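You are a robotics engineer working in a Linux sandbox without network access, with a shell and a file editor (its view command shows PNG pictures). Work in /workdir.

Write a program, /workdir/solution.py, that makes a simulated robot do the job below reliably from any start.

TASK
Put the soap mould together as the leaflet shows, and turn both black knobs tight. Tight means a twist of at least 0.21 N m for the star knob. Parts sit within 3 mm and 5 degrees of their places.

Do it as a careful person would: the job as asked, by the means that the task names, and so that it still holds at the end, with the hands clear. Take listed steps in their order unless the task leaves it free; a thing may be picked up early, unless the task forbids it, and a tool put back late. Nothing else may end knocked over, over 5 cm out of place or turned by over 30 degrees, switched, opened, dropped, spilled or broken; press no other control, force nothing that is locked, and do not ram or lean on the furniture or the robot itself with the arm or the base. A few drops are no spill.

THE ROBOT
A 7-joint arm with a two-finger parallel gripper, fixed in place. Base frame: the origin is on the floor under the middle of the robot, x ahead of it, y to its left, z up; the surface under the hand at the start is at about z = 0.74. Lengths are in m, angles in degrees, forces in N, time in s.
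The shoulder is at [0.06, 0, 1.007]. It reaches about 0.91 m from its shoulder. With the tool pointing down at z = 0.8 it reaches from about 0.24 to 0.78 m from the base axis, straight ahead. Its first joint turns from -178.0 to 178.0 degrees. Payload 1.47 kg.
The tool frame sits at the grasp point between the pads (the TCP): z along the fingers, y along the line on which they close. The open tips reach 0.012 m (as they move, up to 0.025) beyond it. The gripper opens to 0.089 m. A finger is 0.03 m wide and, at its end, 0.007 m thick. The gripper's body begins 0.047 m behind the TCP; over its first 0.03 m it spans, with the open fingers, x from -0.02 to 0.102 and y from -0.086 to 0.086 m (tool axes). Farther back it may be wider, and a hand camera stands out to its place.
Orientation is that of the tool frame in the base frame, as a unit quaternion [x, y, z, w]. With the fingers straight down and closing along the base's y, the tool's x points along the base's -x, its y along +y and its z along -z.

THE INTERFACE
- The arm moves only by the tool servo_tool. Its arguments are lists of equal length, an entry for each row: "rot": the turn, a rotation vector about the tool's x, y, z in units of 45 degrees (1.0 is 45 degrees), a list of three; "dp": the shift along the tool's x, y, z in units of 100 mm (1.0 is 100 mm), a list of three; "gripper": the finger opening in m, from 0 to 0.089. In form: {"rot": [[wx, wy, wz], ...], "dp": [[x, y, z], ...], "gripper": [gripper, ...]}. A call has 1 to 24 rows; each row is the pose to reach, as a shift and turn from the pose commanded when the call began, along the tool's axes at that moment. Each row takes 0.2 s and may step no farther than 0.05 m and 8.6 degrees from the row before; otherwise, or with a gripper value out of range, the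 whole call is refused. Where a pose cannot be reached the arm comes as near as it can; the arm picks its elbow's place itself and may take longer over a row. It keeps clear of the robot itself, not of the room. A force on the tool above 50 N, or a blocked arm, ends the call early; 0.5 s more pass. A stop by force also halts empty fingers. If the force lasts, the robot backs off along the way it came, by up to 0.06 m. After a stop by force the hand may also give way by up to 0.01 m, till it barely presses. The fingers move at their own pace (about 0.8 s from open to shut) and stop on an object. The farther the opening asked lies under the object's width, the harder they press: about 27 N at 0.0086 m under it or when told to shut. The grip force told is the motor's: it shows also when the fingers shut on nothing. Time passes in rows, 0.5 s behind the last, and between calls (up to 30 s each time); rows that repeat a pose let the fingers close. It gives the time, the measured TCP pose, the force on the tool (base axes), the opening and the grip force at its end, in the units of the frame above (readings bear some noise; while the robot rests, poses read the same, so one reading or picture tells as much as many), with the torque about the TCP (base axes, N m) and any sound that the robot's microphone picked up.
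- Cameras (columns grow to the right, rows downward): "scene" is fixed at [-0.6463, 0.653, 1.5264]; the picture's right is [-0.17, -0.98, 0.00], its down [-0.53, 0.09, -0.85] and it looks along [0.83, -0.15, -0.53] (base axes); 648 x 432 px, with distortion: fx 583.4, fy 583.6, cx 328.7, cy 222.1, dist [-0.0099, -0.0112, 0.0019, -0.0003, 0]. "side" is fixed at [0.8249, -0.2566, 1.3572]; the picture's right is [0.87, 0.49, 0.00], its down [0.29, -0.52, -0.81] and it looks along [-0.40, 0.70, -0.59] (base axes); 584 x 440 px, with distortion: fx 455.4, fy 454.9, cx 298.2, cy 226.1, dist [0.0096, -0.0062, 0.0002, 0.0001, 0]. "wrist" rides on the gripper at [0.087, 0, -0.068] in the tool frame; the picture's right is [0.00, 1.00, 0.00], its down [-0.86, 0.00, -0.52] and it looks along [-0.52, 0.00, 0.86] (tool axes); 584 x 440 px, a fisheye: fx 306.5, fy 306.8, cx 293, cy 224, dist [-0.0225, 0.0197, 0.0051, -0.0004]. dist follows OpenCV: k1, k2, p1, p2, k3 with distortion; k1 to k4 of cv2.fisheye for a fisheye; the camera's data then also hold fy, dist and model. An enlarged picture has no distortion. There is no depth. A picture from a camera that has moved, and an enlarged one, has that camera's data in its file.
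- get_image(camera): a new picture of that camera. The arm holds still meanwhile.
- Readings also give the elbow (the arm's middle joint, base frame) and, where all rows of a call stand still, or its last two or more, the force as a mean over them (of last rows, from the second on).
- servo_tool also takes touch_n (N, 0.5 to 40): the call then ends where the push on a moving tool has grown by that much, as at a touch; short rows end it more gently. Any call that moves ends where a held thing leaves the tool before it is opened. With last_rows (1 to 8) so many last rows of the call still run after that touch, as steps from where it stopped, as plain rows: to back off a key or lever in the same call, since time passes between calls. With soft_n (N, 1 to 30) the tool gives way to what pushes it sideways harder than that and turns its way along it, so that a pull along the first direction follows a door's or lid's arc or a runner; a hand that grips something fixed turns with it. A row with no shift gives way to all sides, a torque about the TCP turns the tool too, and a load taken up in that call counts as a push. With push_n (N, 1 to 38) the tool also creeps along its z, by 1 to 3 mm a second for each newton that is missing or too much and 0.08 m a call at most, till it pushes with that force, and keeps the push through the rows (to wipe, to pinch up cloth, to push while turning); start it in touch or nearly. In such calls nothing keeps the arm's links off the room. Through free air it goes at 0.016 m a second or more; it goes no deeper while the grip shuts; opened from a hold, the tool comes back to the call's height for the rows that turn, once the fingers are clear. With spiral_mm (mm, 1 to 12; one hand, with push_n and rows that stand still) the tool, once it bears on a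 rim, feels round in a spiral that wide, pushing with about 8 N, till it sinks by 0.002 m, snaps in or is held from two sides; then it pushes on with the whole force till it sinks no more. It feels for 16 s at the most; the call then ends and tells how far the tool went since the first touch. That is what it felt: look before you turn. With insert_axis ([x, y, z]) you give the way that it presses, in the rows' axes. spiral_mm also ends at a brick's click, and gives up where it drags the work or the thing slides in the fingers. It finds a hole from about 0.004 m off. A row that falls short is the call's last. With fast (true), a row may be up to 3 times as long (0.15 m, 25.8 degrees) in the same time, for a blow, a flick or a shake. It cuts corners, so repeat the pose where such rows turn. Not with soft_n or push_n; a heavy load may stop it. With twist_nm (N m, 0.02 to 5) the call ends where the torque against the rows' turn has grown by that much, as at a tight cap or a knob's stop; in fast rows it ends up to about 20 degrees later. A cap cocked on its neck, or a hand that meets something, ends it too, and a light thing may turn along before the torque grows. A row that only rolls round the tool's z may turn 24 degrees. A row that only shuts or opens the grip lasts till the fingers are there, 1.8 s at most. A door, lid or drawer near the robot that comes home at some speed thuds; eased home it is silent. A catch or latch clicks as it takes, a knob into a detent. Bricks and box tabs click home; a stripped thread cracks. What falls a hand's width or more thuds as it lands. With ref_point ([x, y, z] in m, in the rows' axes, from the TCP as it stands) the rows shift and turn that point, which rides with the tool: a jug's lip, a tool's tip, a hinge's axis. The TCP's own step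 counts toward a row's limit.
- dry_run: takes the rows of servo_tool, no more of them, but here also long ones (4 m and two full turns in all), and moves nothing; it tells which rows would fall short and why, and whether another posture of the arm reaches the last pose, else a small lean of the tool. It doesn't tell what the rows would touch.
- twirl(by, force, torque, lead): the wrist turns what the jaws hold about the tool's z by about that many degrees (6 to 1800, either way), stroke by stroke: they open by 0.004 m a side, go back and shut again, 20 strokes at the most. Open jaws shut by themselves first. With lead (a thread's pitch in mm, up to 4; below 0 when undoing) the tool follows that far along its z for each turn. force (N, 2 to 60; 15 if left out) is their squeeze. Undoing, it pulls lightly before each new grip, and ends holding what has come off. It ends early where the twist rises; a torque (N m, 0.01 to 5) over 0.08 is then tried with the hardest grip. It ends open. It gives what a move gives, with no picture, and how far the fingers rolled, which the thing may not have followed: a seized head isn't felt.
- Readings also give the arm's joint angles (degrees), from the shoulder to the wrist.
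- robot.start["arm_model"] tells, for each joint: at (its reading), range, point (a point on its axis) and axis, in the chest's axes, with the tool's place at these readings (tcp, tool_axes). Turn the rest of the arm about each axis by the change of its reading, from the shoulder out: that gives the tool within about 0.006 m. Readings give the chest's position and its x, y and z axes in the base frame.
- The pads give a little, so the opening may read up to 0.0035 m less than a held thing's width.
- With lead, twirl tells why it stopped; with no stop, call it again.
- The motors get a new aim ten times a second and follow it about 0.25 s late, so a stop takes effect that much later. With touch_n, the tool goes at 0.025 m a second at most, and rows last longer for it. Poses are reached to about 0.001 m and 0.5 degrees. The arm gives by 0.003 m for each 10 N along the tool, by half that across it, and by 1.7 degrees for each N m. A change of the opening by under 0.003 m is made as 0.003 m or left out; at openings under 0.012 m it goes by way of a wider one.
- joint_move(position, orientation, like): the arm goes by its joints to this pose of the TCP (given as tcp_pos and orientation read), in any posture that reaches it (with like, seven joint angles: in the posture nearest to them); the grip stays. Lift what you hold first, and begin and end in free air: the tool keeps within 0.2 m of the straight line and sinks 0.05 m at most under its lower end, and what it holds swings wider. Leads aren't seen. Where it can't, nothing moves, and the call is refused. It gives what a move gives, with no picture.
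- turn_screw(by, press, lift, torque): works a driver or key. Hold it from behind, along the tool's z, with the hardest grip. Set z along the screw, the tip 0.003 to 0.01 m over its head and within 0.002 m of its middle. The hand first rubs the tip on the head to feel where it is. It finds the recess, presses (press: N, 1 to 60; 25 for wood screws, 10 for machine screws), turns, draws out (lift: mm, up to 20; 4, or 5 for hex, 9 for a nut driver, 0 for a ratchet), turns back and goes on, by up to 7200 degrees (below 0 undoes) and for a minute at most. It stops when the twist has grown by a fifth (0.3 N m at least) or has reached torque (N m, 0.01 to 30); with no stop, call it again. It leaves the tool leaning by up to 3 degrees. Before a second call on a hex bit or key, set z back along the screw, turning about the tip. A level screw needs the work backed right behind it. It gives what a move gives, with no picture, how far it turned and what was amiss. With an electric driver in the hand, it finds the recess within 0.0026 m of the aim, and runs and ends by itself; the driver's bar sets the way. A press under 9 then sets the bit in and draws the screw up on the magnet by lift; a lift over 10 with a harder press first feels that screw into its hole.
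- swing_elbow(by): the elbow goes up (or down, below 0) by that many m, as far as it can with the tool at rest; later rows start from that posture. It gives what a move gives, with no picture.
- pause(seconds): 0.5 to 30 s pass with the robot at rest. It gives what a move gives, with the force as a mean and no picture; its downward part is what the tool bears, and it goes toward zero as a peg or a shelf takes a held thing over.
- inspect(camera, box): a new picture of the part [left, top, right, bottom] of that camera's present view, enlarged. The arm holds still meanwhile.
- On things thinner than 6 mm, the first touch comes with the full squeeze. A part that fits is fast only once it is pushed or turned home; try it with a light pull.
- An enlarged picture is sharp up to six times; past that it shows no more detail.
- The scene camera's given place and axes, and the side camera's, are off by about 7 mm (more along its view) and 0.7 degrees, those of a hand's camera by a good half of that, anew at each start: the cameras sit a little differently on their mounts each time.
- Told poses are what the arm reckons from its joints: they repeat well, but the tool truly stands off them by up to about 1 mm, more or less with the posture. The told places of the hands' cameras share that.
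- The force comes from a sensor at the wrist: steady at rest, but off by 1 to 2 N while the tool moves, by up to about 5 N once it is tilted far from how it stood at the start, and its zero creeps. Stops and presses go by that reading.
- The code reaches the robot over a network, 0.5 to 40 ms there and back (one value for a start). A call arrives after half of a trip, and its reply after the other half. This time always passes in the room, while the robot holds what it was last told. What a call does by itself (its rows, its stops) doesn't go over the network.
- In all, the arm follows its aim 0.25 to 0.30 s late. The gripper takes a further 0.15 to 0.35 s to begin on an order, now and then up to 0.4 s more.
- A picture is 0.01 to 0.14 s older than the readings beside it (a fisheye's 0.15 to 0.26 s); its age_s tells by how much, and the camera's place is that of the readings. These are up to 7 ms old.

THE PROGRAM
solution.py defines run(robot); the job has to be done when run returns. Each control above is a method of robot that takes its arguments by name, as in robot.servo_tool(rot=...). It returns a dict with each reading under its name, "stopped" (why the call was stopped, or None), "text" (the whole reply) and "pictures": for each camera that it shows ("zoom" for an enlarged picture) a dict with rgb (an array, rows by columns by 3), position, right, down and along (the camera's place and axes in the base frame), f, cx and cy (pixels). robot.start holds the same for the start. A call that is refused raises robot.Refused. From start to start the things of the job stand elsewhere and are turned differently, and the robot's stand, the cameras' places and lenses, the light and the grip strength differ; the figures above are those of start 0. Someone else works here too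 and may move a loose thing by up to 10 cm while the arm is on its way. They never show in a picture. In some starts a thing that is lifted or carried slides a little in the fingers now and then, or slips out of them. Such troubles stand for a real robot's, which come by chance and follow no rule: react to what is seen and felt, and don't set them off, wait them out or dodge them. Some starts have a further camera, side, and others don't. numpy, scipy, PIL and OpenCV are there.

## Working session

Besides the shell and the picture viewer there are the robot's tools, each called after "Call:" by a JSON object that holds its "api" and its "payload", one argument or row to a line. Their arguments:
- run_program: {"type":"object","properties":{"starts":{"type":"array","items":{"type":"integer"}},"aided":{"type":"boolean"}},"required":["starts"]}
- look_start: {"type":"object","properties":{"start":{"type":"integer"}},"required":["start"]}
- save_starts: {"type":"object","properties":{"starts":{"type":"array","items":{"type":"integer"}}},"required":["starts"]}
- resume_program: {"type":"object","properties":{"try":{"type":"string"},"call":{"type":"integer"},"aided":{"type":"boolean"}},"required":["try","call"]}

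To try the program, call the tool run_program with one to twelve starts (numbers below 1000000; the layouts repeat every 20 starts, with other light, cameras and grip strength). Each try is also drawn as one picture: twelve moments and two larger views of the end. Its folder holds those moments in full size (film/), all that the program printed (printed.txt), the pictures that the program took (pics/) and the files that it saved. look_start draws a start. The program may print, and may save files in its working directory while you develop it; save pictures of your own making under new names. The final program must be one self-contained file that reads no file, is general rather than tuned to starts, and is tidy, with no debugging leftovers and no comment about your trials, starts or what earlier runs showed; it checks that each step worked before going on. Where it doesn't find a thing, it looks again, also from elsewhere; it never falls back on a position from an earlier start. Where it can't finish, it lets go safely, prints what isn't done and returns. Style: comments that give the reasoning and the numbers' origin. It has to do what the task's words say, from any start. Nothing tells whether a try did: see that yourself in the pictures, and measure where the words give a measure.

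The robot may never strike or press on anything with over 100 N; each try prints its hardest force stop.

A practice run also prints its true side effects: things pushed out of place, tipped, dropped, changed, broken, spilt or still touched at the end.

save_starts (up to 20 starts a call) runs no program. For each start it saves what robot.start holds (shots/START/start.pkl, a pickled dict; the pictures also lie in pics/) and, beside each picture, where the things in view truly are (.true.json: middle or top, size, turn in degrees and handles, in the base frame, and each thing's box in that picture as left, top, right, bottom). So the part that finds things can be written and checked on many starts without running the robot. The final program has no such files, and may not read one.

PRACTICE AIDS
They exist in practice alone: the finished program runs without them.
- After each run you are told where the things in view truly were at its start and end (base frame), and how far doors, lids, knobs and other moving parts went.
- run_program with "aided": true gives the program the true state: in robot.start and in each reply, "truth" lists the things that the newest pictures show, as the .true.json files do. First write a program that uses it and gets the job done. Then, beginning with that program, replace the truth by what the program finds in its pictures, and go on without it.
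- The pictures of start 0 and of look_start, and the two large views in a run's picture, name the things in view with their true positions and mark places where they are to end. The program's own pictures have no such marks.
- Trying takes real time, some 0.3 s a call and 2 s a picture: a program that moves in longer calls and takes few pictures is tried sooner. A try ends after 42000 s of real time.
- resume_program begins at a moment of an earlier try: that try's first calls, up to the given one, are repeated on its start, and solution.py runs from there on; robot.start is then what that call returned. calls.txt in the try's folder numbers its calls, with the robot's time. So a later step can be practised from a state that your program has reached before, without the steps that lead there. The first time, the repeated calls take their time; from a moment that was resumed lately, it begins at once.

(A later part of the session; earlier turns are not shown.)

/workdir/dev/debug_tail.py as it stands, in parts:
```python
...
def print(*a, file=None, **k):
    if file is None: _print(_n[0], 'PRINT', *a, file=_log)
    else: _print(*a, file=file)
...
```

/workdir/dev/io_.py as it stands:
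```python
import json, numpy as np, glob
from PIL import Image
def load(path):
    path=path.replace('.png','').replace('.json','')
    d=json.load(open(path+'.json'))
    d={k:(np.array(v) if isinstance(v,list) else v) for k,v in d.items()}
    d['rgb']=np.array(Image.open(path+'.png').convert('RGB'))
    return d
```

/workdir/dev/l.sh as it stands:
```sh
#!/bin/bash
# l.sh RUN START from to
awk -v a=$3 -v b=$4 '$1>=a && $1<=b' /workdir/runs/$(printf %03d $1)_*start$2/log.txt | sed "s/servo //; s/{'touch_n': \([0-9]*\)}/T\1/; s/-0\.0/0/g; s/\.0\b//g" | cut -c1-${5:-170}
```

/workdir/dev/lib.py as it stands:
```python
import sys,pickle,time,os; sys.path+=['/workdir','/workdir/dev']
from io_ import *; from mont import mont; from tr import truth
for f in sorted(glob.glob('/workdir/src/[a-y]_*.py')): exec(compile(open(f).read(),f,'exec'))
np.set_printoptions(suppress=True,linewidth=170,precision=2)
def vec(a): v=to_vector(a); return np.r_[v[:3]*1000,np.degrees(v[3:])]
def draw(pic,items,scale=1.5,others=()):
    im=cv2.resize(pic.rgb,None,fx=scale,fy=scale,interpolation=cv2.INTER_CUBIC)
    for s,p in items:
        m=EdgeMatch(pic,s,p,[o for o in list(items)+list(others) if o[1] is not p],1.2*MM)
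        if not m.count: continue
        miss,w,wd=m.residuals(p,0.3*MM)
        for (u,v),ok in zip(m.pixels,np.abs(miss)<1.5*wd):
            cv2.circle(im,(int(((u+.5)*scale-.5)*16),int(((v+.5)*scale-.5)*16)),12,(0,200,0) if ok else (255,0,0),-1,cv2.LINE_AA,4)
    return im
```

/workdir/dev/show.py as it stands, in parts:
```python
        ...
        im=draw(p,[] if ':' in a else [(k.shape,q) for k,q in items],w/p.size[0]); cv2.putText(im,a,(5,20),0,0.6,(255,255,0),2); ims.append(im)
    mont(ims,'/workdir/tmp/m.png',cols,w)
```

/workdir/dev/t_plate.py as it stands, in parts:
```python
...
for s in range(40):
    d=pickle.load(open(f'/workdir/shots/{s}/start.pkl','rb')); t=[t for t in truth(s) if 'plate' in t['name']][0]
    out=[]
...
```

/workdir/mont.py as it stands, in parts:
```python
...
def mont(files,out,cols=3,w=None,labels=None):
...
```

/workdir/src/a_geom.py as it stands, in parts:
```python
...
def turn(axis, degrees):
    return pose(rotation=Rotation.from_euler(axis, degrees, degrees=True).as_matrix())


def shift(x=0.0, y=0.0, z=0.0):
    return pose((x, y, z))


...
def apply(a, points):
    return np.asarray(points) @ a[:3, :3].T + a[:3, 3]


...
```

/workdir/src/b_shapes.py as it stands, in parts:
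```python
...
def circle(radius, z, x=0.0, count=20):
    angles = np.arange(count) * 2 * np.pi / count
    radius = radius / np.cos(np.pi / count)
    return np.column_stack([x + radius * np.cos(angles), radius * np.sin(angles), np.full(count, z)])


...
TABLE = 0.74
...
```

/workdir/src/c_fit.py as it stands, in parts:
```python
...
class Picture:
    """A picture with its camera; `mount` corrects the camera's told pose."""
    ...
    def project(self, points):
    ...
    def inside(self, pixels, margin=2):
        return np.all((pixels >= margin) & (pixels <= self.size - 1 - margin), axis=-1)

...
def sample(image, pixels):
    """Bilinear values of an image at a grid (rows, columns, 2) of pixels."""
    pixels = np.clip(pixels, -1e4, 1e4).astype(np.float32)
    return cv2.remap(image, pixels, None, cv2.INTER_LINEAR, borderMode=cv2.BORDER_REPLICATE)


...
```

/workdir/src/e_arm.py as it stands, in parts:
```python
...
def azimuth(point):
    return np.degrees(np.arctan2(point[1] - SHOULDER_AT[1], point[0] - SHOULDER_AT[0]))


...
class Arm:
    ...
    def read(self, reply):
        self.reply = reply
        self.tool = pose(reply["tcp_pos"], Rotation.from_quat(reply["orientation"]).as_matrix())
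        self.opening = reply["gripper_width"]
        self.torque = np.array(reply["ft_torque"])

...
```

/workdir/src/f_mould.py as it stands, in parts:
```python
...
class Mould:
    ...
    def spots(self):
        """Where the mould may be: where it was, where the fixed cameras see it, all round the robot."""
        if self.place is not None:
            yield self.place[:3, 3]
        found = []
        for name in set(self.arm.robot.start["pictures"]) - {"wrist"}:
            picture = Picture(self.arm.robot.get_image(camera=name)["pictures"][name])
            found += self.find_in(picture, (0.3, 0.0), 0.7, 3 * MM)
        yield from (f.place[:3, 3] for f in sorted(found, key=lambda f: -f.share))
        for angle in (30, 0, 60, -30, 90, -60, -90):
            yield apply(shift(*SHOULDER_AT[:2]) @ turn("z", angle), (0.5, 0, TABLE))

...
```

```bash
cd /workdir/dev && cat > ortho.py <<'E'
from lib import *
ims=[]
for s in (0,1,2,3,6,7,8,9,10,13,15,18):
    st=pickle.load(open(f'/workdir/shots/{s}/start.pkl','rb'))
    p=Picture(st['pictures']['scene'])
    T=json.load(open(glob.glob(f'/workdir/shots/{s}/pics/*scene*.true.json')[0])); T=T['things'] if isinstance(T,dict) else T
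    c=[t for t in T if 'plate' in t['name']]
    az=azimuth(np.array(c[0]['centre'])) if c else 45
    v,u=np.mgrid[0:260,0:440]
    P=apply(shift(0.06,0,0)@turn('z',az),np.stack([1.0-v*0.004,0.88-u*0.004,0*u+TABLE],-1))
    px=p.project(P); im=(sample(p.smooth,px)*p.inside(px)[...,None]).astype(np.uint8)
    for r in (0.4,0.6): cv2.circle(im,(220,250),int(r/0.004),(255,0,0),1)
    cv2.putText(im,f'{s} az{az:.0f}',(5,20),0,0.6,(255,255,0),2); ims.append(im)
mont(ims,'/workdir/tmp/m.png',3,440)
print([(j['range']) for j in st['arm_model']['joints']] if 'joints' in st['arm_model'] else st['arm_model'])
E
python3 -c "import json,builtins; builtins.json=json; exec(open('ortho.py').read())"
```

```text
{'at': [89.65, -19.21, 1.76, 119.22, 0.58, 79.99, -88.83], 'range': [[-175.0, 175.0], [-116.0, 118.0], [-175.0, 175.0], [-3.0, 181.0], [-175.0, 175.0], [-95.0, 178.0], [-175.0, 175.0]], 'point': [[0.06, 0.0, 0.0], [0.06, 0.0, 0.0], [0.0594, -0.0964, 0.2767], [0.0581, -0.0468, 0.294], [0.0499, 0.3038, 0.3107], [0.0499, 0.3038, 0.3107], [0.0483, 0.3798, 0.2137]], 'axis': [[0.0, 0.0, 1.0], [-1.0, 0.0062, 0.0], [-0.002, -0.329, 0.9443], [-0.9997, -0.0228, -0.0101], [-0.0207, 0.9846, -0.1739], [-0.9998, -0.0211, -0.0002], [0.0002, -0.0001, -1.0]], 'slides': [False, False, False, False, False, False, False], 'tcp': [0.0484, 0.3798, 0.0639], 'tool_axes': [[-1.0, -0.0006, -0.0002], [-0.0006, 1.0, -0.0001], [0.0002, -0.0001, -1.0]]}
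```

View /workdir/tmp/m.png

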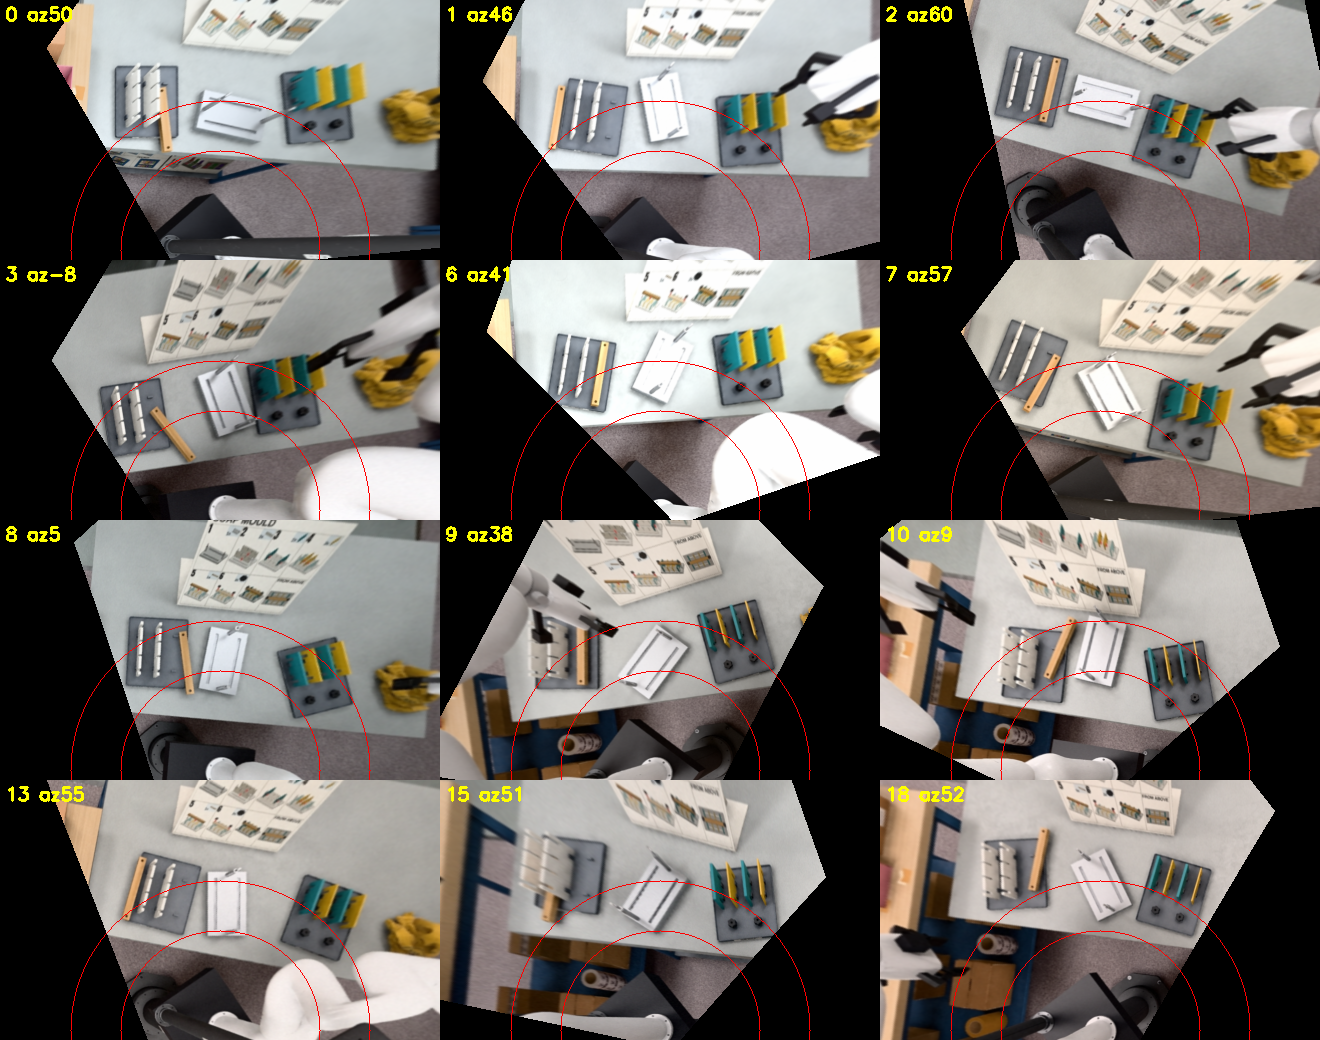

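```bash
cd /workdir && dev/l.sh 15 30 78 128 200 | grep -E 'TRUE|PRINT|held<take|search_at<search e|^8[13] M' | cut -c1-150; dev/l.sh 15 31 309 345 200 | grep -E 'TRUE|PRINT|fit (search_at|take)|!!' | cut -c1-160; python3 - <<'E'
import glob,re,collections,numpy as np
D=collections.defaultdict(list)
for f in glob.glob('/workdir/runs/01[345]_*/log.txt'):
    for l in open(f):
        m=re.match(r'(\d+)   fit (\S*) (.*?) (\d\.\d\d) n(\d+)',l)
        if m: D[(m[3],m[2].split('<')[0])].append(float(m[4]))
for k,v in sorted(D.items()):
    v=np.sort(v); print(k,len(v),'low',v[(v>0.4)][:9])
E
```

```text
81 M take 7 T7 t139 [506.7 -141 820.6] F [-0.1 0.4 -0.9] Tz0 w9.9 g28 j-9/-38 
82   fit held<take end board 0.98 n93 d [-0.6 0.3 0.2 -0.1 0.5 0.1] @ [486.3 -147.7 796.2] 18.6
83 M insert 15  t140 [520.4 -112.1 925.3] F [-0.1 0.3 -0.2] Tz0 w0 g22 j-8/-41 !! stopped in row 5: the held thing left the tool; the commanded pose i
83 PRINT Trouble with the end board: it slipped out of the fingers.
87   TRUE mould end board [554 -124 778] 18 5
97   fit search_at<search end board 0.92 n232 d [-0.3 0.3 0.1 -0.2 0.4 -0.2] @ [522.3 -254.5 771.1] 18.4
99   TRUE yellow t-shirt [460 -636 775] None None
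106   fit held<take end board 0.98 n99 d [-0.2 0.4 0.4 -0.1 0.2 0.2] @ [522.6 -254 796.4] 18.6
112 PRINT PUT True calls 1 [0.1 0.1 0.4]
117   TRUE mould end board [615 71 785] 85 0
119   fit search_at<search end board 0.94 n156 d [-0.2 0 0.6 0 0.1 0] @ [555 -124.5 773.9] 18
128   fit held<take end board 0.98 n99 d [-0.1 0.2 4.5 0 -4 0.1] @ [552.8 -125.5 801.8] 18.3
309   fit take knob 0.74 n100 d [-1 17.2 -0.9 -53.2 -0.8 1.8] @ [401.5 -335.7 823.4] 7.7
312   fit take knob 0.92 n100 d [-15.2 -0.1 -2.9 7.1 -61.8 2.8] @ [386.7 -339.2 821] 49.7
315 PRINT Trouble with the knob: the fingers did not shut on it.
321   fit search_at<search knob 0.98 n100 d [-1.1 -1.7 0.9 -3.2 -0.6 -3.5] @ [460.2 -330 752.8] -4.2
324   fit take knob 0.98 n100 d [-0.6 -1.1 1 0.8 0.4 -0.2] @ [459.5 -331.1 753.8] -4.4
327   fit take knob 0.98 n100 d [0.5 -0.1 0.3 -0.7 -0.5 0] @ [460 -331.3 754.1] -4.4
341 M lower<_lower 8 T5 t616 [599.7 -87 861.4] F [-0.1 -0.8 0.1] Tz0.01 w30.8 g20 j-38/-43 !! stopped in row 6: TOUCH
341 PRINT PUT True calls 1 [0 0.5 -0.7]
345 M tighten twirl 0 {'by': 1800, 'force': 20, 'torque': 0.32, 'lead': 1.25} t686 [599.3 -87.4 858.4] F [-0.1 -0.6 -0.1] Tz0.01 w46.7 g0 j-44/173 !! fingers ro
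('clamp bar', 'drag_clear') 2 low [0.98 0.98]
('clamp bar', 'held') 54 low [0.88 0.91 0.93 0.93 0.93 0.94 0.94 0.94 0.95]
('clamp bar', 'search_at') 20 low [0.87 0.89 0.93 0.94 0.96 0.97 0.98 0.98 0.98]
('clamp bar', 'shows_seated') 18 low [0.87 0.89 0.91 0.91 0.92 0.93 0.93 0.94 0.95]
('clamp bar', 'take') 40 low [0.85 0.86 0.87 0.94 0.95 0.95 0.95 0.95 0.97]
('divider', 'held') 140 low [0.73 0.82 0.82 0.83 0.83 0.85 0.86 0.87 0.88]
('divider', 'search_at') 104 low [0.46 0.46 0.47 0.48 0.48 0.48 0.49 0.49 0.49]
('divider', 'shows_seated') 96 low [0.43 0.74 0.77 0.79 0.86 0.88 0.91 0.92 0.93]
('divider', 'take') 96 low [0.53 0.56 0.78 0.81 0.81 0.81 0.81 0.83 0.85]
('end board', 'held') 135 low [0.85 0.89 0.91 0.92 0.92 0.93 0.93 0.94 0.94]
('end board', 'search_at') 47 low [0.78 0.79 0.79 0.81 0.81 0.82 0.82 0.85 0.85]
('end board', 'shows_seated') 80 low [0.43 0.45 0.67 0.72 0.75 0.76 0.77 0.8  0.81]
('end board', 'take') 94 low [0.87 0.92 0.92 0.93 0.93 0.94 0.94 0.95 0.95]
('knob', 'held') 108 low [0.81 0.83 0.84 0.87 0.89 0.89 0.89 0.91 0.92]
('knob', 'search_at') 39 low [0.69 0.92 0.96 0.97 0.97 0.98 0.98 0.98 0.98]
('knob', 'shows_seated') 36 low [0.92 0.93 0.95 0.95 0.95 0.95 0.96 0.96 0.96]
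('knob', 'take') 77 low [0.74 0.92 0.96 0.96 0.97 0.97 0.97 0.98 0.98]
('mould', 'track') 635 low [0.45 0.47 0.5  0.58 0.64 0.65 0.66 0.67 0.67]
('side board', 'held') 148 low [0.63 0.67 0.67 0.73 0.74 0.75 0.76 0.78 0.78]
('side board', 'search_at') 49 low [0.74 0.75 0.76 0.76 0.76 0.76 0.76 0.77 0.77]
('side board', 'shows_seated') 86 low [0.43 0.65 0.68 0.7  0.7  0.71 0.73 0.74 0.74]
('side board', 'take') 98 low [0.76 0.79 0.85 0.87 0.87 0.88 0.88 0.88 0.88]
```

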